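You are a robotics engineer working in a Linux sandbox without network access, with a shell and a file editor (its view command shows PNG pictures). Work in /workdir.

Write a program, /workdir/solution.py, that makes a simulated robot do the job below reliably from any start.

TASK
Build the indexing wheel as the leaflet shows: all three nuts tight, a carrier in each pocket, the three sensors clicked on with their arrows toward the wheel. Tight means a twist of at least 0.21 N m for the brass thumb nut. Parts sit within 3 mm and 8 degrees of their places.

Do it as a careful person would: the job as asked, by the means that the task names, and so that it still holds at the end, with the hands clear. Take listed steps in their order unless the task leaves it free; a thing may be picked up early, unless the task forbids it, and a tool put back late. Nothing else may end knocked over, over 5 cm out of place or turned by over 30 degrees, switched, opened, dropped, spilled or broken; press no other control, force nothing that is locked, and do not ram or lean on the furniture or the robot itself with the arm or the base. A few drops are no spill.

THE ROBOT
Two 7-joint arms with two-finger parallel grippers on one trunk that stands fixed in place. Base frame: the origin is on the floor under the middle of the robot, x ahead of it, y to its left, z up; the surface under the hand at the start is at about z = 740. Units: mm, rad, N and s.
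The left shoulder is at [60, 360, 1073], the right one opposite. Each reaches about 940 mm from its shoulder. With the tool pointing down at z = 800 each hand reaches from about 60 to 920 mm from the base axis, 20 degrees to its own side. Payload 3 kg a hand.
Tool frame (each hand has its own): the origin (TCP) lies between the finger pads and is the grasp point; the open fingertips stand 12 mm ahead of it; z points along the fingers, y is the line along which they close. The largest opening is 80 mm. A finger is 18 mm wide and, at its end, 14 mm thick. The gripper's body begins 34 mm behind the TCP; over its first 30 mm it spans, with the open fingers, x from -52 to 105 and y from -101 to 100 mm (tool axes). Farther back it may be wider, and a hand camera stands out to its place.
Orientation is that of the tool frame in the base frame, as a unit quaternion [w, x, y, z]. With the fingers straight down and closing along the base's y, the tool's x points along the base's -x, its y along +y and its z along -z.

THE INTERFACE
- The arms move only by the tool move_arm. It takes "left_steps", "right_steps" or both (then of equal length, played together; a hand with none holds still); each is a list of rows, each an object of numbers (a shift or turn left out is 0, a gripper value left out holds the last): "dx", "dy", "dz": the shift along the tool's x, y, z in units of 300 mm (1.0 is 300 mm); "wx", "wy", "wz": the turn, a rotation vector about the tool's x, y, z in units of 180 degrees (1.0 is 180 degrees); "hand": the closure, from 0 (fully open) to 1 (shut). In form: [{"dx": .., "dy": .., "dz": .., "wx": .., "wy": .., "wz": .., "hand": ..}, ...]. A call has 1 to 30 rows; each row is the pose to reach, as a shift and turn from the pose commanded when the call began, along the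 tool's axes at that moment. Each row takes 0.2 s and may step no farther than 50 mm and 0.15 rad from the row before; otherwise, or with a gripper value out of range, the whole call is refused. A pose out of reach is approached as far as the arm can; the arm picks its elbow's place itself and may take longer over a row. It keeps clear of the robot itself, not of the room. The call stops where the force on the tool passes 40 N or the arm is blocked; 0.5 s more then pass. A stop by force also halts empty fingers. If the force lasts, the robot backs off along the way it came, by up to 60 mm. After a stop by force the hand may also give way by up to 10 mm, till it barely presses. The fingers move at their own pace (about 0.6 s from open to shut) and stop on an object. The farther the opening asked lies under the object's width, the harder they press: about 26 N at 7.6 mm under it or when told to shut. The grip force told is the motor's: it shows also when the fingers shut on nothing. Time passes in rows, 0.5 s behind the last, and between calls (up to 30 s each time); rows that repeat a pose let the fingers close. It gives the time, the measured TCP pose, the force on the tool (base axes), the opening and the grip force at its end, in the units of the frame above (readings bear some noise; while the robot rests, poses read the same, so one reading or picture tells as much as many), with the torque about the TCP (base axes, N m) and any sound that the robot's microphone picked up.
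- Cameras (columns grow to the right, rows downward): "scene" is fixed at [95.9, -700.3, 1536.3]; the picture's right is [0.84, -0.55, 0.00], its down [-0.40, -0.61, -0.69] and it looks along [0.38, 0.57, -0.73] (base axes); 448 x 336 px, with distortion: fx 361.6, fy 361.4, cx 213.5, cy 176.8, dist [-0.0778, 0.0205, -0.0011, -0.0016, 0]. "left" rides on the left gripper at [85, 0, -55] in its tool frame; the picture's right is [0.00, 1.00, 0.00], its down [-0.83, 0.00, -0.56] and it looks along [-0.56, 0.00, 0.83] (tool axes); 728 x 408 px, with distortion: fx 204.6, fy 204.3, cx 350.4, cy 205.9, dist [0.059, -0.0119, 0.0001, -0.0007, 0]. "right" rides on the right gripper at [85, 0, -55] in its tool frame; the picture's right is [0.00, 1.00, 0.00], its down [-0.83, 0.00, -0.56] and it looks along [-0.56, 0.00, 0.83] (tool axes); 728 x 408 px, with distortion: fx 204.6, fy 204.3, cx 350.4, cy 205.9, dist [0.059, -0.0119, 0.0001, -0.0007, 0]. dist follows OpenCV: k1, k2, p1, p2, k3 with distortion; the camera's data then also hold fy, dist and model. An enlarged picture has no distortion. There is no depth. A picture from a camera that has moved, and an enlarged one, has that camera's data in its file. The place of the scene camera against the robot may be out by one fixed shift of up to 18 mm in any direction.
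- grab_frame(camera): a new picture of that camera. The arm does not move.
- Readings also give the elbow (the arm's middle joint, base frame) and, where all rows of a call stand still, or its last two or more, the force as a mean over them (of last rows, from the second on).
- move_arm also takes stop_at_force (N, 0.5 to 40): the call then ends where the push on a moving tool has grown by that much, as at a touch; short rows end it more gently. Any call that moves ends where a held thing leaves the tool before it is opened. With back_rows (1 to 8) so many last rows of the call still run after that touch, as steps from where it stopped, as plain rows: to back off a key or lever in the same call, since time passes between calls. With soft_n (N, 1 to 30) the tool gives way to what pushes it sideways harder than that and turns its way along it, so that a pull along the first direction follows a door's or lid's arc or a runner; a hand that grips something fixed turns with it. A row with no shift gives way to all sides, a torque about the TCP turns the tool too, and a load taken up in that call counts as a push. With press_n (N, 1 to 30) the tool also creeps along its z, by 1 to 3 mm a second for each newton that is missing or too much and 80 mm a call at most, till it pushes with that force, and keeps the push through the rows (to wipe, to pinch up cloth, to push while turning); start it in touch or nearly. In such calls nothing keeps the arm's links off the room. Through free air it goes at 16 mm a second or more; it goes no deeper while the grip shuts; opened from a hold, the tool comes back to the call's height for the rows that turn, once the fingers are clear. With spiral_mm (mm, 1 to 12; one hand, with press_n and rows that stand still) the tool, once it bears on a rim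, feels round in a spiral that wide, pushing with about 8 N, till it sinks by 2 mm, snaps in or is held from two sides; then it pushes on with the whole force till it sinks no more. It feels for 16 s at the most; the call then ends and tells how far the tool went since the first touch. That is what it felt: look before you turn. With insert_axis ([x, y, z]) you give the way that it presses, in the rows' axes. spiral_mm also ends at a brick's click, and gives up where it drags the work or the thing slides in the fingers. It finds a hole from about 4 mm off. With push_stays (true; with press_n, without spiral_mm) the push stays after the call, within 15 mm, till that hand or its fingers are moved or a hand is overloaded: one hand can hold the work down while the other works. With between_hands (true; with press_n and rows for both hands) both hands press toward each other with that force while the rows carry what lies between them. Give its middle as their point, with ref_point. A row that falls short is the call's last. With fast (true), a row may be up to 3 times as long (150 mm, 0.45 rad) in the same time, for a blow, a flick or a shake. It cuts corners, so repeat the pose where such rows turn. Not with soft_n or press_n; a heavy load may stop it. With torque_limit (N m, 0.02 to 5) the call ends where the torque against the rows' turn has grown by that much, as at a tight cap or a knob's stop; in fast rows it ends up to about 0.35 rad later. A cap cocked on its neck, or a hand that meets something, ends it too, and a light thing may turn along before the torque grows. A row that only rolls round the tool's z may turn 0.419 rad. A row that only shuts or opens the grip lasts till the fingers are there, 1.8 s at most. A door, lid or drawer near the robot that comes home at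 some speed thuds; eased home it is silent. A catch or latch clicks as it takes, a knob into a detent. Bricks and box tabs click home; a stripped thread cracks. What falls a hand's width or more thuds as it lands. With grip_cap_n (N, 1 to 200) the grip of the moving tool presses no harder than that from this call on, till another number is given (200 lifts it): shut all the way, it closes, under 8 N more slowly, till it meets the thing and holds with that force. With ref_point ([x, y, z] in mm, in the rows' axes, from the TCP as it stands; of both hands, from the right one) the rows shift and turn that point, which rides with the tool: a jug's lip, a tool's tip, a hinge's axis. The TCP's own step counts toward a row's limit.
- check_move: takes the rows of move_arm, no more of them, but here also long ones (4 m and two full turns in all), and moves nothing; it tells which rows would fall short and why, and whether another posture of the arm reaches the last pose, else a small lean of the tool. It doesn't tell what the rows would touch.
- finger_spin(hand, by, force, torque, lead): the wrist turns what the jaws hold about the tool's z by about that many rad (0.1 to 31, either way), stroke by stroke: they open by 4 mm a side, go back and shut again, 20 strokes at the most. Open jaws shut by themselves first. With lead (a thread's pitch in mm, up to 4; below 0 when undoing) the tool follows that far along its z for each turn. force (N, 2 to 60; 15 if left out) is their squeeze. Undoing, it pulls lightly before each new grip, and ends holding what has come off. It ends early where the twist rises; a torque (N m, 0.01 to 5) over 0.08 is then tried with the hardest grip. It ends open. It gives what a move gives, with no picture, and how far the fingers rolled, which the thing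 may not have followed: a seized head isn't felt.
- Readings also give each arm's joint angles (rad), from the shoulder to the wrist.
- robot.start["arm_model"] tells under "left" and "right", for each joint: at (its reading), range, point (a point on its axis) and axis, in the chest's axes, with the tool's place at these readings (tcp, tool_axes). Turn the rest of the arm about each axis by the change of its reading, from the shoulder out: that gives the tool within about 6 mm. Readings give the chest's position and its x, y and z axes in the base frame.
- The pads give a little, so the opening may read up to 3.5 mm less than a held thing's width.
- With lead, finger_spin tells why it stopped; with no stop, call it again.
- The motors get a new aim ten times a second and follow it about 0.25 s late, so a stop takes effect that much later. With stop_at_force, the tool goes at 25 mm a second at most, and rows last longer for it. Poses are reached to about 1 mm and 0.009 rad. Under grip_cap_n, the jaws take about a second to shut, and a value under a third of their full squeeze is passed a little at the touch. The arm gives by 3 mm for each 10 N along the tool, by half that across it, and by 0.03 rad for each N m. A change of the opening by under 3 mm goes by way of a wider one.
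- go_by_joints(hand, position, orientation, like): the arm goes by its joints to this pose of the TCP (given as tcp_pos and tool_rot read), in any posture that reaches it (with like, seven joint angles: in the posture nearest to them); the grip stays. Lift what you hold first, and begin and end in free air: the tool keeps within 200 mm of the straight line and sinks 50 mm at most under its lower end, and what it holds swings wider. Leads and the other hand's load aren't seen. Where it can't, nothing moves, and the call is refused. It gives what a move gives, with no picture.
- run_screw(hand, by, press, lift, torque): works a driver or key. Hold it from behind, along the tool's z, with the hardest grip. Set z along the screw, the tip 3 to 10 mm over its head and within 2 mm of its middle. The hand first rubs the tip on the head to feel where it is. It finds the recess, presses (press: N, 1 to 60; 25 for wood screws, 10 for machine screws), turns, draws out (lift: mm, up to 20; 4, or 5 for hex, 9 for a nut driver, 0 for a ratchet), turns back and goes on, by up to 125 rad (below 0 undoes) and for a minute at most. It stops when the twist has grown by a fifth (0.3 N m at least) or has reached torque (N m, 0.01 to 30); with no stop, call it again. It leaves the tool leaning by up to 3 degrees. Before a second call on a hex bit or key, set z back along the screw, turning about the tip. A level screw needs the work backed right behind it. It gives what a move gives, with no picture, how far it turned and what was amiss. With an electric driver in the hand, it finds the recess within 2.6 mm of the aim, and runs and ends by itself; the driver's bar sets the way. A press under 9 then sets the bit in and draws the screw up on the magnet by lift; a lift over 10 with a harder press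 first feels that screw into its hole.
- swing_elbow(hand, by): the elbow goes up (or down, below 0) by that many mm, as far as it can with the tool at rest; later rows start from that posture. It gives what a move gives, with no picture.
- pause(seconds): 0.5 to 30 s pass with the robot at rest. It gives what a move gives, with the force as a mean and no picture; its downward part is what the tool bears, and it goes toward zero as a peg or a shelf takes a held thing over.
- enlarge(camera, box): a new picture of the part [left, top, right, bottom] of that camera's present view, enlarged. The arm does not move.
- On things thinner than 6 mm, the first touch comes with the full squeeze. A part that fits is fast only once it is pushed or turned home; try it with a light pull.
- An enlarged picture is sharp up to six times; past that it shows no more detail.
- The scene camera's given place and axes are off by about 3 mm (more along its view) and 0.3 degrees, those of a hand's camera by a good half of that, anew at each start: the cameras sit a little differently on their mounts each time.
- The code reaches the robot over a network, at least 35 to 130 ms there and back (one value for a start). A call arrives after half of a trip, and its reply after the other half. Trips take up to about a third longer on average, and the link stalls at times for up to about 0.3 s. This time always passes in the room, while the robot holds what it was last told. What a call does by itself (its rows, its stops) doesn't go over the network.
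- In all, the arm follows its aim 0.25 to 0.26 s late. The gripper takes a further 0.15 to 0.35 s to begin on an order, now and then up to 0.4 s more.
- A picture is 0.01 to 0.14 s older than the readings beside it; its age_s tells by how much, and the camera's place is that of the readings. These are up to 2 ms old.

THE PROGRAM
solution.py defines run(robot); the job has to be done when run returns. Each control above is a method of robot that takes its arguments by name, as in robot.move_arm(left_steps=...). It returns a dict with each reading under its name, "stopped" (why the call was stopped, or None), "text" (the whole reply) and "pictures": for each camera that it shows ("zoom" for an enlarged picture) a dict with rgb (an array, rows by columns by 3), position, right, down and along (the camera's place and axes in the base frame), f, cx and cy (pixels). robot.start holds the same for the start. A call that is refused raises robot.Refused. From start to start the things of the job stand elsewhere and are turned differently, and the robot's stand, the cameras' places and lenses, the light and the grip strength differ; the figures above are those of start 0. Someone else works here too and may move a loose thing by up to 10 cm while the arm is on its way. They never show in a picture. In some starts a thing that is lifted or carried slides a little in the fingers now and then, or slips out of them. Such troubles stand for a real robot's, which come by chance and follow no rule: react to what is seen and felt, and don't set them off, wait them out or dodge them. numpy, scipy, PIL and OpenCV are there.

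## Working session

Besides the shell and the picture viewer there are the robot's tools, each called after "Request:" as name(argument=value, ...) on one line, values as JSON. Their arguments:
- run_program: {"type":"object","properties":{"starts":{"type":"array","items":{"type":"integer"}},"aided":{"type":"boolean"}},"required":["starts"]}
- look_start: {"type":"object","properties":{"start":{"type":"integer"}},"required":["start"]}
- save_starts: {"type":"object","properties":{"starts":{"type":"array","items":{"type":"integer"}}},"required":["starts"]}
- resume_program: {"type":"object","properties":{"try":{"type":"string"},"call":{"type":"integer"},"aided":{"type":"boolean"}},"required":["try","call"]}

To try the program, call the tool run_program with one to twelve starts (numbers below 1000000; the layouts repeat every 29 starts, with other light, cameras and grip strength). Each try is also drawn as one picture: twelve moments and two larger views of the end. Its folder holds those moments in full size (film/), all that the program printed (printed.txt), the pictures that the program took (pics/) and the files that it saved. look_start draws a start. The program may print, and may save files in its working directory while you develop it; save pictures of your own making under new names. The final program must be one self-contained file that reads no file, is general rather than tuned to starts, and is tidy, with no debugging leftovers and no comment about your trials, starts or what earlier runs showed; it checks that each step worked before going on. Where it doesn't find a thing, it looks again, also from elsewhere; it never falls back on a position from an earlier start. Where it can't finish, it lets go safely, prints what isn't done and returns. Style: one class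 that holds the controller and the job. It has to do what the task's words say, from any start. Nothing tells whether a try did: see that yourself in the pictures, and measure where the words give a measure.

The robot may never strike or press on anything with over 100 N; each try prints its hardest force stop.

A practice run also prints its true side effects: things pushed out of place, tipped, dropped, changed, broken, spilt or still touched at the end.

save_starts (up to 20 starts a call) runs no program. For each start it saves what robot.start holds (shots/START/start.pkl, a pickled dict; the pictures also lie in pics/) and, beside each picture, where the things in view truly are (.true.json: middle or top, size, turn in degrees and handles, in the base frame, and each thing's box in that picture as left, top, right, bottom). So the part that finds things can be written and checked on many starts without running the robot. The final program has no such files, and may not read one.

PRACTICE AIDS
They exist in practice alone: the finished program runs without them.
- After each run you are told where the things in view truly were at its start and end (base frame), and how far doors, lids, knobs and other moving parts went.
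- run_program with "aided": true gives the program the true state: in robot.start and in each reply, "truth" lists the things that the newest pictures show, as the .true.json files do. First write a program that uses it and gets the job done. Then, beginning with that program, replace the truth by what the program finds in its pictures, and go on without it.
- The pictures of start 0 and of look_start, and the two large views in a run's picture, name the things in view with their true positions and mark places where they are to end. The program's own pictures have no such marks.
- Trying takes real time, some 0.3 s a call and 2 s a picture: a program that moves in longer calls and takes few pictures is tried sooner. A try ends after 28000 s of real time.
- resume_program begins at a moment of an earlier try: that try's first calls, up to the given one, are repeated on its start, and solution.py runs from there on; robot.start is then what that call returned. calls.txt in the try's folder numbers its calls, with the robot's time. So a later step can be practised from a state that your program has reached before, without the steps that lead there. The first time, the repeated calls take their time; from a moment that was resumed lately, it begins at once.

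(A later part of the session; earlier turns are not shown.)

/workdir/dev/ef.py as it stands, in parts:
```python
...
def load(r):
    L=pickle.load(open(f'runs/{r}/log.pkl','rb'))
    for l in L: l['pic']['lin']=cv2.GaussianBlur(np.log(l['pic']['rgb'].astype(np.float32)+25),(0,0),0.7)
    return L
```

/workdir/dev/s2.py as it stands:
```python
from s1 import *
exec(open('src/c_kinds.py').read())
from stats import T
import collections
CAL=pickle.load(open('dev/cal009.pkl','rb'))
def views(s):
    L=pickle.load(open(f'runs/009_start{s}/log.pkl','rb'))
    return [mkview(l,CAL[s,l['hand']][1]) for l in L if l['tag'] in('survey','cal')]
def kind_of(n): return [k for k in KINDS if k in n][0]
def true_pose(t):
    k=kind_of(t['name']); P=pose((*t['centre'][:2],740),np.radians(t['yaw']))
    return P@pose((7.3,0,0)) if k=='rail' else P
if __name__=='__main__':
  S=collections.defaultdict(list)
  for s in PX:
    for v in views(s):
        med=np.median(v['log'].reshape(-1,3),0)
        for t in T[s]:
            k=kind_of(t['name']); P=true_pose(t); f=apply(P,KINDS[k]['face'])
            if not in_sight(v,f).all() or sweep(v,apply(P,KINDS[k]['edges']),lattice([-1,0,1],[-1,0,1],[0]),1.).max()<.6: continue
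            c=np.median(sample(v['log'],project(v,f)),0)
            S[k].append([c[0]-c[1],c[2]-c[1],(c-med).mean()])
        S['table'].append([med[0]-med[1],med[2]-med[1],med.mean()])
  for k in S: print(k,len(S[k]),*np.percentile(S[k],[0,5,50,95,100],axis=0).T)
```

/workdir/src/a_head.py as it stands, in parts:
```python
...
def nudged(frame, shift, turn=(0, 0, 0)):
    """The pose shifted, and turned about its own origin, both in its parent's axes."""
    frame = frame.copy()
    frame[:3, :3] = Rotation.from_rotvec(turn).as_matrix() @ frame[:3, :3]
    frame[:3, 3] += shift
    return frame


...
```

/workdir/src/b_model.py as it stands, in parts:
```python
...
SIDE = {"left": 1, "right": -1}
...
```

```bash
cd /workdir; cat src/c_kinds.py; echo ------; cat src/d_find.py; echo -----; cat dev/survey_body.py; echo -----; cat dev/s1.py; echo ----; cat dev/s3.py
```

```text
def quartered(figure):
    return [apply(pose(yaw=k * np.pi / 2), level(figure, 0))[:, :2] for k in range(4)]


def round_kind(radius, bore, height, tone, count, fingertips, corners=73, solids=None):
    rim = arc(radius, corners=corners)
    return dict(
        count=count, tone=tone, height=height, fingertips=fingertips, period=0,
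        edges=outline(radius / 6, (rim, height)) if bore is None else np.vstack(
            [outline(radius / 6, (rim, height)), outline(bore / 4, (arc(bore), height))]),
        face=level(arc((radius + bore) / 2, corners=9), height),
        solids=solids or [level(arc(radius, corners=25), 0, height)],
        grips=[((0, 0), yaw, 2 * radius) for yaw in np.radians(range(0, 360, 15))])


def sensor_kind(half_x, half_y, mark, tone, count):
    rim = rectangle(half_x, half_y)
    return dict(
        count=count, tone=tone, height=32, fingertips=16, period=360,
        edges=np.vstack([outline(half_y / 4, (rim, 31.8)), outline(1.5, (mark, 32.1))]),
        face=strokes(level(rectangle(half_x - 2, half_y - 2), 32), half_y)[:, 0],
        solids=[level(rim, 0, 32)],
        grips=[((0, 0), k * np.pi / 2, 2 * (half_y, half_x)[k % 2]) for k in range(4)])


def rail_kind():
    centre = (-RAIL_RADIUS, 0)
    holes = arc(RAIL_RADIUS, centre, -35, 35, 2)
    rim = np.vstack([arc(RAIL_RADIUS + 10.95, centre, -35, 35), arc(10.85, holes[1], 35, 215),
                     arc(RAIL_RADIUS - 11, centre, 35, -35), arc(10.85, holes[0], 145, 325)])
    return dict(
        count=2, tone="dark", height=10, fingertips=1.5, period=360,
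        edges=np.vstack([outline(4, (rim, 10))] + [outline(2, (arc(4.68, h), 10)) for h in holes]),
        face=level(arc(RAIL_RADIUS, centre, -27, 27, 9), 10),
        solids=[level(arc(11, spot, corners=13), 0, 10) for spot in arc(81, centre, -35, 35, 9)],
        grips=[((0, 0), yaw, 22) for yaw in (-np.pi / 2, np.pi / 2)])


def wheel_kind():
    tooth, pocket = arc(58, first=22, last=68), arc(21.35, (48, 0), 78, 282)
    disc = [(figure, 5) for figure in quartered(tooth) + quartered(pocket)]
    arms = quartered(np.vstack([arc(58, first=21, last=69, corners=8), (11, 11)]))
    return dict(
        count=2, tone="purple", height=17, fingertips=8, period=90,
        edges=np.vstack([outline(5, *disc), outline(1.8, (rectangle(7.3, 7.3), 17))]),
        face=level(np.vstack(quartered(np.array([(22, 22), (34, 34)]))), 5),
        solids=[level(arc(16, corners=25), 0, 17)] + [level(arm, 0, 5) for arm in arms],
        grips=[((0, 0), yaw, 32) for yaw in np.radians(range(0, 360, 15))])


# Per kind of part: how many there are, its colour, height, the height at which the fingertips
# hold it, the turn in degrees after which it looks the same (0 if round), the edges and some
# spots of its top face, convex solids that make it up, and its grips (spot, yaw, width).
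KINDS = {
    "spacer": round_kind(8.96, 4.65, 16, "plain", 4, 2.5),
    "rail": rail_kind(),
    "nut": dict(round_kind(14.9, 4.4, 16, "brass", 3, 4, corners=13, solids=[
        level(arc(15, corners=13), 5, 16), level(arc(8, corners=13), 0, 5)]),
        period=30, grips=[((0, 0), yaw, 29) for yaw in np.radians(range(15, 360, 30))]),
    "ring": round_kind(16.9, 10.4, 10, "green", 1, 2),
    "wheel": wheel_kind(),
    "collar": round_kind(13.95, 4.65, 8, "plain", 1, 1.5),
    "carrier": round_kind(15.9, 8.5, 46, "plain", 4, 34.5, solids=[
        level(arc(16, corners=25), 20, 46), level(arc(19, corners=25), 0, 20)]),
    "sensor": sensor_kind(10.9, 8.9, arrow(7.6, -5.9, 6.3), "orange", 2),
    "scanner": sensor_kind(12.9, 19.9, arrow(9, -6, 9), "dark", 1),
}
------


# ----------------------------------------------------------------------------- finding parts

def tone_mask(view, tone):
    """Which pixels may be of the named colour."""
    if ("tone", tone) not in view:
        log = view["log"]
        red, blue = log[..., 0] - log[..., 1], log[..., 2] - log[..., 1]
        light = log.mean(2) - np.median(log[::4, ::4])
        view["tone", tone] = {
            "purple": (blue > 0.22) & (red < blue - 0.06),
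            "green": red < -0.22,
            "brass": (blue < -0.28) & (red > -0.1) & (red < 0.6),
            "orange": (red > 0.45) & (blue < -0.1),
            "dark": (light < -0.15) & (abs(red) < 0.25) & (blue > -0.08),
            "plain": (light > -0.6) & (abs(red) < 0.25) & (blue > -0.15) & (blue < 0.3),
        }[tone].astype(np.float32)
    return view["tone", tone]


def refine(views, kind, guess, slack):
    """The pose near the guess, on the same level, that fits best, and the share of edges met."""
    edges = KINDS[kind]["edges"]
    scale = max(view["f"] / np.linalg.norm(guess[:3, 3] - view["camera"][:3, 3]) for view in views)
    reaches = np.geomspace(np.clip(slack * scale, 3, 20), 1.5 + scale / 6, 6)
    spin = 0.1 if KINDS[kind]["period"] else 1e-6

    def shifted(x):
        return nudged(guess, (x[0], x[1], 0), (0, 0, x[2]))

    x, share = align(lambda x: [(view, apply(shifted(x), edges)) for view in views],
                     (slack, slack, spin), reaches)
    return shifted(x), share


def candidates(view, kind, places):
    """Poses, among the places, at which this view may show a standing part of the kind."""
    model = KINDS[kind]
    tops = places + (0, 0, model["height"])
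    pixels = project(view, tops)
    inside = np.all((pixels > 0) & (pixels < view["log"].shape[1::-1]), axis=1)
    if not inside.any():
        return []
    scale = view["f"] / np.median(np.linalg.norm(tops[inside] - view["camera"][:3, 3], axis=1))
    window = (int(36 * scale) | 1,) * 2
    blur = round(max(1.0, 0.6 * scale), 1)
    inside &= sample(cv2.blur(abs(edge_field(view, blur)), window), pixels) > 0.15
    inside &= sample(cv2.blur(tone_mask(view, model["tone"]), window), pixels) > 0.12
    places = places[inside]
    if not len(places):
        return []
    sparse = model["edges"][::1 + len(model["edges"]) // 64]
    best, best_yaw = np.zeros(len(places)), np.zeros(len(places))
    for yaw in np.radians(np.arange(0, model["period"] or 1, 15 if model["period"] == 30 else 5)):
        turn = pose(yaw=yaw)
        face = project(view, places[:, None] + apply(turn, model["face"]))
        likely = np.flatnonzero(sample(tone_mask(view, model["tone"]), face).mean(1) > 0.7)
        if len(likely):
            score = sweep(view, apply(turn, sparse), places[likely], blur)
            better = likely[score > best[likely]]
            best[likely] = np.maximum(best[likely], score)
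            best_yaw[better] = yaw
    poses = []
    while best.max() > 0.4 and len(poses) < model["count"] + 3:
        index = best.argmax()
        poses.append(pose(places[index], best_yaw[index]))
        best[np.linalg.norm(places - places[index], axis=1) < 16] = 0
    return poses


def find_parts(views, kinds, places, hidden):
    """The standing parts that the views show, as (kind, pose) pairs, the surest first.

    `hidden(view, points)` tells which points the fixed things hide from a view.
    """
    rated = []
    for view, kind in itertools.product(views, kinds):
        model = KINDS[kind]
        free = places[~hidden(view, places + (0, 0, model["height"]))]
        for guess in candidates(view, kind, free):
            if any(other == kind and share > 0.8 and distance(guess, found) < 8
                   for share, other, found in rated):
                continue
            face = apply(guess, model["face"])
            showing = [v for v in views if (in_sight(v, face) & ~hidden(v, face)).mean() > 0.85]
            if not showing:
                continue
            found, share = refine(showing, kind, guess, 3)
            edges = apply(found, model["edges"])
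            agreement = np.mean([sweep(v, edges, np.zeros((1, 3)), 1.0) for v in showing])
            tone = np.mean([sample(tone_mask(v, model["tone"]), project(v, face)) for v in showing])
            if tone > 0.3 and min(share, agreement) > 0.5:
                rated.append(((share + agreement) / 2, kind, found))
    parts = []
    for share, kind, found in sorted(rated, key=lambda entry: -entry[0]):
        if all(distance(found, other) > 17 for _, other, _ in parts):
            parts.append((kind, found, share))
    return parts
-----


class Builder:
    def __init__(self, robot):
        self.robot = robot
        self.reading = dict(robot.start)
        self.mount = {hand: CAMERA_MOUNT for hand in SIDE}
        self.log=[]
    def call(self, control, **arguments):
        reply = getattr(self.robot, control)(**arguments)
        self.reading.update(reply)
        return reply
    def tool(self, hand):
        w, x, y, z = self.reading[f"{hand}_tool_rot"]
        return nudged(np.eye(4), self.reading[f"{hand}_tcp_pos"], Rotation.from_quat([x, y, z, w]).as_rotvec())
    def go(self,hand,T,settle=0):
        S=self.tool(hand); d=apply(np.linalg.inv(S),T[:3,3]); w=turn_between(S,T)
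        n=int(max(np.linalg.norm(d)/48,np.linalg.norm(w)/.145))+1
        rows=[dict(zip(('dx','dy','dz','wx','wy','wz'),map(float,np.r_[d/300,w/np.pi]*i/n))) for i in range(1,n+1)]
        r=self.call('move_arm',**{hand+'_steps':rows})
        if 'out of reach' in r['text'] or r['stopped']: print(hand,T[:3,3],r['stopped'],[l for l in r['text'].split('\n') if 'reach' in l])
    def shot(self,hand,box,tag):
        t0=self.tool(hand)
        pic=self.call('enlarge',camera=hand,box=box)['pictures']['zoom']
        if tag=='cal': self.call('pause',seconds=0.5)
        self.log.append(dict(tag=tag,hand=hand,pic=pic,tool=t0,later=self.tool(hand),opening=self.reading[hand+'_width'],q=self.reading[hand+'_joint angles']))
        return dict(camera=t0@CAMERA_MOUNT,f=pic['f'],centre=np.array([pic['cx'],pic['cy']]),tool=t0,opening=80,log=cv2.GaussianBlur(np.log(pic['rgb']+np.float32(25)),(0,0),.7))
def run(robot):
    import pickle,time
    t=time.time()
    b=Builder(robot)
    b.go('left',tool_pose((480,340,1120)))
    b.go('right',tool_pose((430,0,1060),0,0.15))
    v=b.shot('right',[0,0,728,408],'first')
    places=lattice(np.arange(350,720,3),np.arange(-150,150,3),[785])
    sc,yaw,i=max((s.max(),yaw,s.argmax()) for yaw in np.arange(-6,7)*.035 for s in [sweep(v,apply(pose(yaw=yaw),outline(16,(rectangle(*PLATE_HALF),0))),places,1.2)])
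    P=pose(places[i],yaw); c=P[:3,3]
    for hand,s in (('right',-1),('left',1)):
        for yaw,lean,h,back in ((0,.5,150,35),(0,0,165,15),(1.57,0,165,15),(3.1,0,165,15),(3.1,.5,150,35),(1.57,.45,150,35)):
            yaw*=-s
            b.go(hand,tool_pose(apply(pose(c,yaw),(back,0,h)),yaw,lean))
            b.shot(hand,[120,0,580,258] if lean==0 else [120,66,580,324],'cal')
        lanes=[(0,-140),(250,-90),(270,60),(290,220),(310,330)] if s<0 else [(0,190),(290,290),(270,160),(240,10),(180,-130)]
        for y,x in lanes:
            p=np.array([c[0]+x,c[1]+s*y,1020 if y else 1010]); d=p[:2]-SHOULDER[hand][:2]; r=np.linalg.norm(d)
            p[:2]=SHOULDER[hand][:2]+d/r*np.clip(r,250,700)
            b.go(hand,tool_pose(p,0,.3))
            b.shot(hand,[130,10,570,256],'survey')
        b.go(hand,tool_pose((480,s*340,1120)))
    pickle.dump(b.log,open('log.pkl','wb'))
    print(c,round(sc,2),round(time.time()-t))
-----
import sys,pickle,time; sys.path.insert(0,'.'); sys.path.insert(0,'dev')
exec(open('src/a_head.py').read()+open('src/b_model.py').read())
np.set_printoptions(precision=2,suppress=True,linewidth=170)
def mkview(l,mount=CAMERA_MOUNT,off=None):
    p=l['pic']; C=np.eye(4); C[:3,:3]=Rotation.from_matrix(np.stack([p['right'],p['down'],p['along']],1)).as_matrix(); C[:3,3]=p['position']
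    T=C@np.linalg.inv(CAMERA_MOUNT); d=T[:3,3]-l['tool'][:3,3]
    T[:3,3]-=d if off is None else off
    return dict(camera=T@mount,tool=T,f=p['f'],centre=np.array([p['cx'],p['cy']]),opening=l['opening'],rgb=p['rgb'],d=d,log=cv2.GaussianBlur(np.log(p['rgb']+np.float32(25)),(0,0),.7))
def cal(V,P):
    def scene(x):
        pl=nudged(P,x[:3],(0,0,x[3])); m=nudged(CAMERA_MOUNT,x[4:7],x[7:])
        vs=[dict(v,camera=v['tool']@m) for v in V]
        return [(v,plate_edges(pl,v)) for v in vs]
    x,q=align(scene,[5,5,5,.03,3,3,3,.006,.006,.006],(14,10,7,5,3,2,2))
    return nudged(P,x[:3],(0,0,x[3])),nudged(CAMERA_MOUNT,x[4:7],x[7:]),x,q
PX={0:450,7:500,10:500,12:600,14:600,20:550}
if __name__=='__main__':
  out={}
  for s in PX:
    L=pickle.load(open(f'runs/009_start{s}/log.pkl','rb'))
    for h in SIDE:
        C=[l for l in L if l['tag']=='cal' and l['hand']==h]
        D=np.array([mkview(l)['d'] for l in C])
        print(s,h,'d',D.mean(0),D.std(0),'settle',np.abs([l['later'][:3,3]-l['tool'][:3,3] for l in C]).max(0))
        for off in (None,D.mean(0)):
            V=[mkview(l,off=off) for l in C]
            P,m,x,q=cal(V,pose((PX[s]-2,18,785)))
            r=[]
            for v in V:
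                v['camera']=v['tool']@m
                r.append(align(lambda y:[(v,plate_edges(nudged(P,y[:3],(0,0,y[3])),v))],[3,3,3,.02],(3,2,2))[0]*[1,1,1,100])
            print('   ',P[:3,3],round(x[3]*100,2),x[4:7],x[7:]*1000,round(q,2),'sd',np.std(r,0))
        out[s,h]=(P,m,D.mean(0))
  pickle.dump(out,open('dev/cal009.pkl','wb'))
----
from s2 import *
exec(open('src/d_find.py').read())
for s in PX:
    L=pickle.load(open(f'runs/009_start{s}/log.pkl','rb'))
    V=[mkview(l,CAL[s,l['hand']][1]) for l in L if l['tag'] in('survey',)]
    P=CAL[s,'right'][0]; t0=time.time()
    first=mkview(L[0],CAL[s,'right'][1])
    VV=V+[first]
    places=lattice(P[0,3]+np.arange(150,300,3),P[1,3]+np.arange(-90,90,3),[740])
    E=LEAFLET_EDGES[::2]; res=[]
    for yaw in np.arange(-10,11)*.02:
        e=apply(pose(yaw=yaw),E); sc=0
        for v in VV:
            m=in_sight(v,e[:,0]+places.mean(0))
            if m.sum()>5: sc=sc+sweep(v,e[m],places,1.5)*m.sum()
        res.append((sc.max(),yaw,sc.argmax()))
    sc,yaw,i=max(res); G=pose(places[i],yaw)
    x,q=align(lambda x:[(v,apply(nudged(G,(x[0],x[1],x[4]),(0,x[3],x[2])),LEAFLET_EDGES)) for v in VV],[5,5,.03,.02,2],(6,4,3,2,2))
    G=nudged(G,(x[0],x[1],0),(0,0,x[2]))
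    print(s,'leaflet',G[:2,3]-P[:2,3],round(yaw+x[2],3),x[3:]*[100,1],round(q,2),round(time.time()-t0,1))
    hidden=lambda v,p: behind(v,p,P,*PLATE_HALF)|behind(v,p,G@LEAFLET_SHEET,*LEAFLET_HALF)
    places=lattice(P[0,3]+np.arange(-250,400,1.5),P[1,3]+np.arange(-600,510,1.5),[740])
    t0=time.time()
    F=find_parts(V,KINDS,places,hidden)
    print('  time',round(time.time()-t0,1),len(F))
    o=[]
    for k,p,q in F:
        e=[np.linalg.norm(true_pose(t)[:2,3]-p[:2,3]) for t in T[s] if k in t['name']]
        o.append(f"{k}:{q:.2f}"+(f"/{min(e):.1f}" if e and min(e)<3 else f"@{p[0,3]:.0f},{p[1,3]:.0f}"))
    print('  ',' '.join(o))
```

View /workdir/start0/pics/000_scene.png

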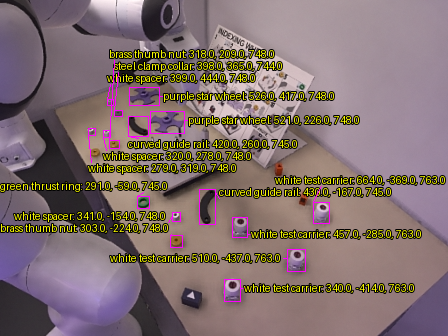

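```bash
cd /workdir; cat dev/s2.py dev/s4.py dev/stats.py dev/show.py dev/tile.py; ls runs runs/009_start0 v; python3 -c "
import pickle
s=pickle.load(open('shots/0/start.pkl','rb'))
print(s.keys()); print(s['text']); print(s['arm_model']['right'])
"
```

```text
from s1 import *
exec(open('src/c_kinds.py').read())
from stats import T
import collections
CAL=pickle.load(open('dev/cal009.pkl','rb'))
def views(s):
    L=pickle.load(open(f'runs/009_start{s}/log.pkl','rb'))
    return [mkview(l,CAL[s,l['hand']][1]) for l in L if l['tag'] in('survey','cal')]
def kind_of(n): return [k for k in KINDS if k in n][0]
def true_pose(t):
    k=kind_of(t['name']); P=pose((*t['centre'][:2],740),np.radians(t['yaw']))
    return P@pose((7.3,0,0)) if k=='rail' else P
if __name__=='__main__':
  S=collections.defaultdict(list)
  for s in PX:
    for v in views(s):
        med=np.median(v['log'].reshape(-1,3),0)
        for t in T[s]:
            k=kind_of(t['name']); P=true_pose(t); f=apply(P,KINDS[k]['face'])
            if not in_sight(v,f).all() or sweep(v,apply(P,KINDS[k]['edges']),lattice([-1,0,1],[-1,0,1],[0]),1.).max()<.6: continue
            c=np.median(sample(v['log'],project(v,f)),0)
            S[k].append([c[0]-c[1],c[2]-c[1],(c-med).mean()])
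        S['table'].append([med[0]-med[1],med[2]-med[1],med.mean()])
  for k in S: print(k,len(S[k]),*np.percentile(S[k],[0,5,50,95,100],axis=0).T)
from s2 import *
exec(open('src/d_find.py').read())
LF={0:(191.1,46.2,.072),7:(188.3,22.9,.037),10:(217.7,-8.5,-.016),12:(210.4,-28.1,-.035),14:(189.4,30.5,.005),20:(205,57.2,-.072)}
for s in PX:
    L=pickle.load(open(f'runs/009_start{s}/log.pkl','rb'))
    for h in SIDE:
        W=np.array([Rotation.from_matrix(mkview(l)['tool'][:3,:3]@l['tool'][:3,:3].T).as_rotvec() for l in L if l['hand']==h])*1000
        V=[mkview(l,CAL[s,h][1]) for l in L if l['hand']==h]
        e=[]
        for t in T[s]:
            k=kind_of(t['name']); G=true_pose(t)
            for v in V:
                if in_sight(v,apply(G,KINDS[k]['face'])).all():
                    F,q=refine([v],k,G,3)
                    if q>.85: e.append(F[:2,3]-G[:2,3])
        print(s,h,'rot',W.mean(0),W.std(0),'part err',np.mean(e,0),np.std(e,0))
    P=CAL[s,'right'][0]
    VV=[mkview(l,CAL[s,l['hand']][1]) for l in L]
    G=pose((P[0,3]+LF[s][0],P[1,3]+LF[s][1],740),LF[s][2])
    def sc(x):
        e=apply(nudged(G,(x[0],x[1],5+x[4]),(0,0,x[2]))@pose(pitch=-1.045+x[3])@pose((150+x[5],0,0)),outline(12,(rectangle(150,210),0))*[1+x[5]/150,1+x[6]/210,1])
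        return [(v,e) for v in VV]
    x,q=align(sc,[5,5,.03,.02,2,5,5],(10,8,6,4,3,2,2)); print('  leaf',x*[1,1,100,100,1,1,1],q)
    # table edges
    for ax,rng,line in ((1,np.arange(400,700,2.),level([(-200,0),(400,0)],0)),(0,np.arange(330,600,2.),level([(0,-500),(0,500)],0)),(0,np.arange(-350,-150,2.),level([(0,-500),(0,500)],0))):
        pl=np.tile([P[0,3],P[1,3],740],(len(rng),1)); pl[:,ax]+=rng; e=strokes(line,10); tot=0
        for v in VV:
            m=in_sight(v,e[:,0]+pl.mean(0))
            if m.sum()>5: tot=tot+sweep(v,e[m],pl,1.5)*m.sum()
        print('  edge',ax,rng[np.argsort(-tot)[:6]],np.sort(-tot)[[0,5,20]].round())
import json,glob,collections,numpy as np
S=collections.defaultdict(set); P=collections.defaultdict(list); T={}
for s in range(29):
    th={}
    for f in glob.glob(f'shots/{s}/pics/*.true.json'):
        for t in json.load(open(f))['things']:
            th[(t['name'],tuple(t['centre']))]=t
    T[s]=list(th.values())
    for t in th.values():
        S[t['name']].add((tuple(t['size']),tuple(t['foot_top_z']),t['tilt'],tuple(t))); P[t['name']].append(t['centre'])
if __name__=='__main__':
  for n in S:
    p=np.array(P[n]); print(n,S[n],len(p),p.min(0),p.max(0))
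  import itertools
  G=[]
  for s in T:
    for a,b in itertools.combinations(T[s],2):
        if 'rail' in a['name']+b['name']: continue
        d=np.linalg.norm(np.subtract(a['centre'],b['centre'])[:2])
        G.append((round(d-a['size'][0]/2-b['size'][0]/2,1),s,a['name'],b['name']))
  print(sorted(G)[:8])
import sys,cv2,numpy as np,pickle
# show.py run cols scale idx...
L=pickle.load(open(f'runs/{sys.argv[1]}/log.pkl','rb'))
cols=int(sys.argv[2]); sc=float(sys.argv[3])
ims=[]
for k in map(int,sys.argv[4:]):
    i=L[k]['pic']['rgb'][:,:,::-1]
    i=cv2.resize(i,None,fx=sc,fy=sc,interpolation=cv2.INTER_CUBIC if sc>1 else cv2.INTER_AREA)
    cv2.putText(i,f"{k} {L[k]['tag']}",(3,12),0,0.45,(0,255,255),1); ims.append(i)
h=max(i.shape[0] for i in ims); w=max(i.shape[1] for i in ims)
rows=(len(ims)+cols-1)//cols
M=np.zeros((rows*h,cols*w,3),np.uint8)
for k,i in enumerate(ims): M[k//cols*h:k//cols*h+i.shape[0],k%cols*w:k%cols*w+i.shape[1]]=i
cv2.imwrite('v/a.png',M)
import sys,cv2,numpy as np
out=sys.argv[1]; cols=int(sys.argv[2]); sc=float(sys.argv[3]); fs=sys.argv[4:]
rot=False
if fs[0]=='rot': rot=True; fs=fs[1:]
ims=[cv2.imread(f) for f in fs]
if rot: ims=[i[::-1,::-1].copy() for i in ims]
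ims=[cv2.resize(i,None,fx=sc,fy=sc,interpolation=cv2.INTER_CUBIC if sc>1 else cv2.INTER_AREA) for i in ims]
for i,f in zip(ims,fs): cv2.putText(i,f.split('/')[-1][:-4],(3,12),0,0.45,(0,255,255),1)
h=max(i.shape[0] for i in ims); w=max(i.shape[1] for i in ims)
rows=(len(ims)+cols-1)//cols
M=np.zeros((rows*h,cols*w,3),np.uint8)
for k,i in enumerate(ims): M[k//cols*h:k//cols*h+i.shape[0],k%cols*w:k%cols*w+i.shape[1]]=i
cv2.imwrite(out,M)
runs:
002_start1
004_start1
005_start1
006_start1
007_start1
008_start19
009_start0
009_start10
009_start12
009_start14
009_start20
009_start7

runs/009_start0:
calls.txt
film
film.png
log.pkl
pics
printed.txt
solution.py

v:
a.png
b.png
m0.png
m1.png
m2.png
dict_keys(['stopped', 'text', 't', 'left_tcp_pos', 'left_tool_rot', 'left_contact_force', 'left_wrist_torque', 'left_width', 'left_finger_force', 'left_joint angles', 'left_elbow', 'right_tcp_pos', 'right_tool_rot', 'right_contact_force', 'right_wrist_torque', 'right_width', 'right_finger_force', 'right_joint angles', 'right_elbow', 'chest position', 'chest axes', 'pictures', 'arm_model'])
t: 0.0
left_tcp_pos: [514.4, 259.2, 1107.5]
left_tool_rot: [0.0, 0.0, 1.0, 0.0]
left_contact_force: [0.2, -0.7, 0.4]
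left_wrist_torque: [0.0, 0.0, 0.03]
left_width: 79.8
left_finger_force: 0.1
left_joint angles: [0.117, -0.274, 0.094, 2.274, 0.028, 1.141, 0.195]
left_elbow: [50.7, 355.3, 1398.5]
right_tcp_pos: [405.5, -63.9, 1073.1]
right_tool_rot: [0.0, 0.0, 1.0, 0.0]
right_contact_force: [-0.2, -0.2, 0.1]
right_wrist_torque: [-0.03, -0.01, 0.0]
right_width: 79.8
right_finger_force: 0.0
right_joint angles: [0.545, -0.281, 0.155, 2.368, 0.049, 1.051, 0.668]
right_elbow: [43.6, -356.1, 1398.7]
chest position: [-0.1, 0.0, 1073.0]
chest axes: [[1.0, 0.0, 0.0], [0.0, 1.0, 0.0], [0.0, 0.0, 1.0]]
{'at': [0.54367, -0.28117, 0.15568, 2.36859, 0.04957, 1.05156, 0.66881], 'range': [[-2.86234, 2.86234], [-1.72788, 1.72788], [-2.86234, 2.86234], [0.10472, 3.03687], [-2.86234, 2.86234], [-0.57596, 3.12414], [-3.64774, 2.07694]], 'point': [[60.0, -360.0, 0.0], [60.0, -360.0, 0.0], [-15.0, -405.4, 303.6], [45.3, -353.9, 326.2], [336.4, -118.6, 207.1], [336.4, -118.6, 207.1], [405.5, -64.1, 100.1]], 'axis': [[0.0, 0.0, 1.0], [-0.5173, 0.8558, 0.0], [-0.2375, -0.1436, 0.9607], [-0.6386, 0.7683, -0.043], [0.6811, 0.5383, -0.4963], [-0.62, 0.7846, 0.0], [-0.0001, 0.0, -1.0]], 'slides': [False, False, False, False, False, False, False], 'tcp': [405.5, -64.1, 0.1], 'tool_axes': [[-1.0, 0.0, 0.0001], [0.0, 1.0, 0.0], [-0.0001, 0.0, -1.0]]}
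```

```bash
cd /workdir; python3 dev/show.py 009_start0 2 0.9 0 1 2 8 && ls runs/005_start1/pics runs/004_start1/pics runs/002_start1/pics | head -60
```

```text
runs/002_start1/pics:
000_left.json
000_left.png
000_right.json
000_right.png
000_scene.json
000_scene.png

runs/004_start1/pics:
000_left.json
000_left.png
000_right.json
000_right.png
000_scene.json
000_scene.png
001_zoom.json
001_zoom.png
002_zoom.json
002_zoom.png
003_zoom.json
003_zoom.png
004_zoom.json
004_zoom.png
005_zoom.json
005_zoom.png
006_zoom.json
006_zoom.png

runs/005_start1/pics:
000_left.json
000_left.png
000_right.json
000_right.png
000_scene.json
000_scene.png
002_right.json
002_right.png
003_zoom.json
003_zoom.png
004_zoom.json
004_zoom.png
005_zoom.json
005_zoom.png
006_zoom.json
006_zoom.png
007_zoom.json
007_zoom.png
008_zoom.json
008_zoom.png
009_zoom.json
009_zoom.png
010_zoom.json
010_zoom.png
013_right.json
013_right.png
014_zoom.json
014_zoom.png
```

View /workdir/v/a.png

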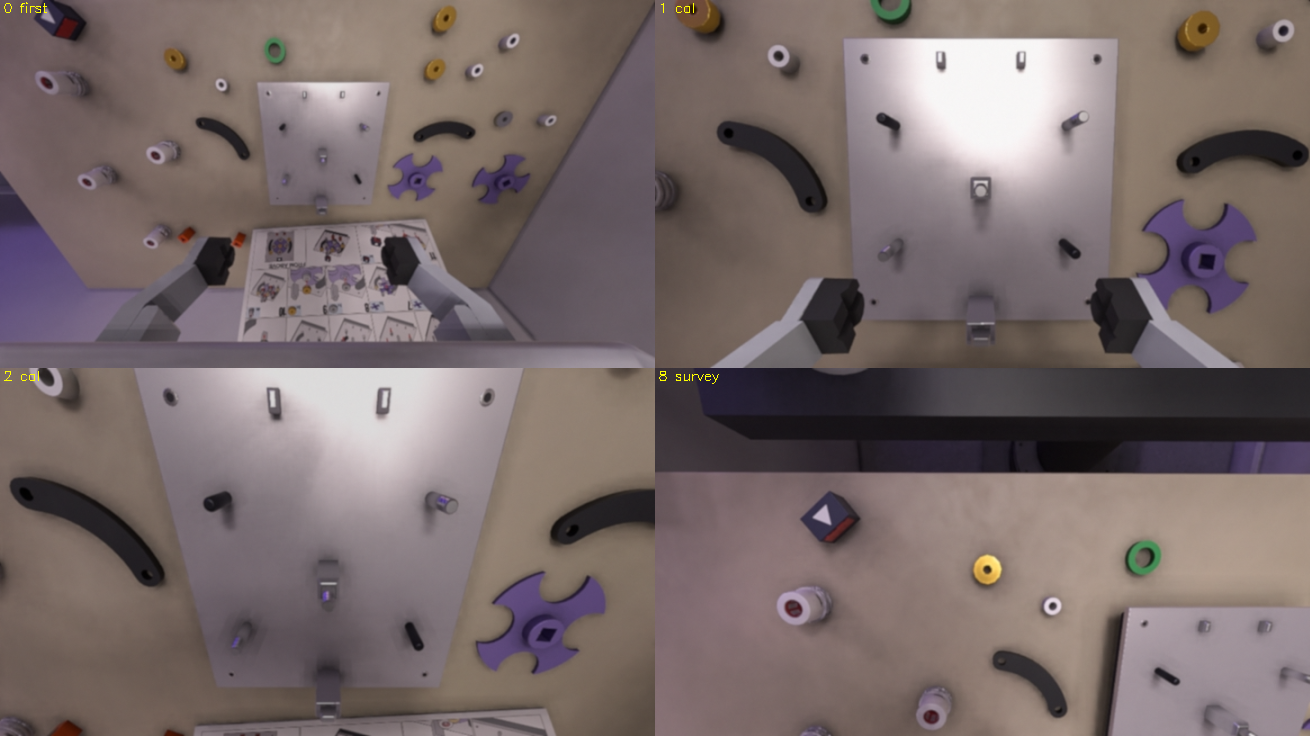

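```bash
cd /workdir; python3 - <<'E'
import pickle,numpy as np
exec(open('src/a_head.py').read()+open('src/b_model.py').read())
np.set_printoptions(precision=3,suppress=True,linewidth=170)
for s in range(0,29,4):
    st=pickle.load(open(f'shots/{s}/start.pkl','rb'))
    o=[]
    for h in SIDE:
        w,x,y,z=st[h+'_tool_rot']; T=nudged(np.eye(4),st[h+'_tcp_pos'],Rotation.from_quat([x,y,z,w]).as_rotvec())
        p=st['pictures'][h]; C=np.eye(4); C[:3]=np.stack([p['right'],p['down'],p['along'],p['position']],1)
        M=np.linalg.inv(T)@C
        o+=[M[:3,3],M[:3,2],st['arm_model'][h]['point'][0],st[h+'_tcp_pos']]
    print(s,st['chest position'],*o,p['f'],p['cx'],p['cy'],p['rgb'].shape)
print(p.keys())
E
cat runs/009_start0/calls.txt | head -8
```

```text
0 [-0.1, 0.0, 1073.0] [ 85.7   0.1 -54.9] [-0.563 -0.     0.826] [60.0, 360.0, 0.0] [514.4, 259.2, 1107.5] [ 83.8  -0.1 -55.4] [-0.563 -0.     0.826] [60.0, -360.0, 0.0] [405.5, -63.9, 1073.1] 204.6 350.4 205.9 (408, 728, 3)
4 [-0.0, 0.0, 1072.9] [ 84.4  -0.2 -55. ] [-0.562 -0.001  0.827] [60.0, 360.0, 0.0] [603.7, 276.2, 1107.4] [ 86.5  -0.1 -55.4] [-0.561 -0.001  0.828] [60.0, -360.0, 0.0] [578.0, -178.7, 1045.8] 204.6 350.4 205.9 (408, 728, 3)
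8 [0.1, -0.0, 1073.1] [ 84.9   1.3 -55.4] [-0.563 -0.002  0.826] [60.0, 360.0, 0.0] [486.1, 289.6, 1130.0] [ 84.8  -1.3 -55.4] [-0.563 -0.002  0.826] [60.0, -360.0, 0.0] [574.9, -189.8, 1092.5] 204.6 350.4 205.9 (408, 728, 3)
12 [0.0, 0.1, 1072.9] [ 86.   -0.1 -54.9] [-0.563 -0.001  0.827] [60.0, 360.0, 0.0] [470.1, 302.3, 1103.0] [ 83.2   0.6 -55.4] [-0.563 -0.002  0.827] [60.0, -360.0, 0.0] [660.5, -180.4, 1045.0] 204.6 350.4 205.9 (408, 728, 3)
16 [-0.1, -0.0, 1073.1] [ 85.5   0.7 -54.9] [-0.563  0.     0.826] [60.0, 360.0, 0.0] [555.3, 410.6, 1085.1] [ 84.2  -0.9 -54.9] [-0.563  0.     0.826] [60.0, -360.0, 0.0] [538.6, -145.2, 1088.7] 204.6 350.4 205.9 (408, 728, 3)
20 [-0.0, 0.1, 1073.0] [ 84.3  -0.5 -55.2] [-0.563 -0.001  0.826] [60.0, 360.0, 0.0] [474.9, 332.4, 1038.8] [ 86.2   0.3 -55.4] [-0.563 -0.     0.827] [60.0, -360.0, 0.0] [663.0, -73.1, 1115.9] 204.6 350.4 205.9 (408, 728, 3)
24 [-0.1, -0.0, 1073.0] [ 85.5   0.5 -55.1] [-0.563 -0.     0.826] [60.0, 360.0, 0.0] [541.2, 261.8, 1041.7] [ 84.3  -1.  -55.5] [-0.563  0.     0.826] [60.0, -360.0, 0.0] [509.8, -164.1, 1118.6] 204.6 350.4 205.9 (408, 728, 3)
28 [-0.1, 0.1, 1073.1] [ 85.7   0.6 -55.1] [-0.562 -0.001  0.827] [60.0, 360.0, 0.0] [532.5, 140.4, 1117.8] [ 83.7  -0.8 -55.3] [-0.562 -0.001  0.827] [60.0, -360.0, 0.0] [557.9, -326.4, 1114.9] 204.6 350.4 205.9 (408, 728, 3)
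dict_keys(['position', 'right', 'down', 'along', 'f', 'cx', 'cy', 'fy', 'dist', 'model', 'age_s', 'rgb'])
1 1.0 s move_arm
2 1.9 s move_arm
3 1.9 s enlarge
4 4.5 s move_arm
5 4.6 s enlarge
6 5.6 s pause
7 7.0 s move_arm
8 7.0 s enlarge
```

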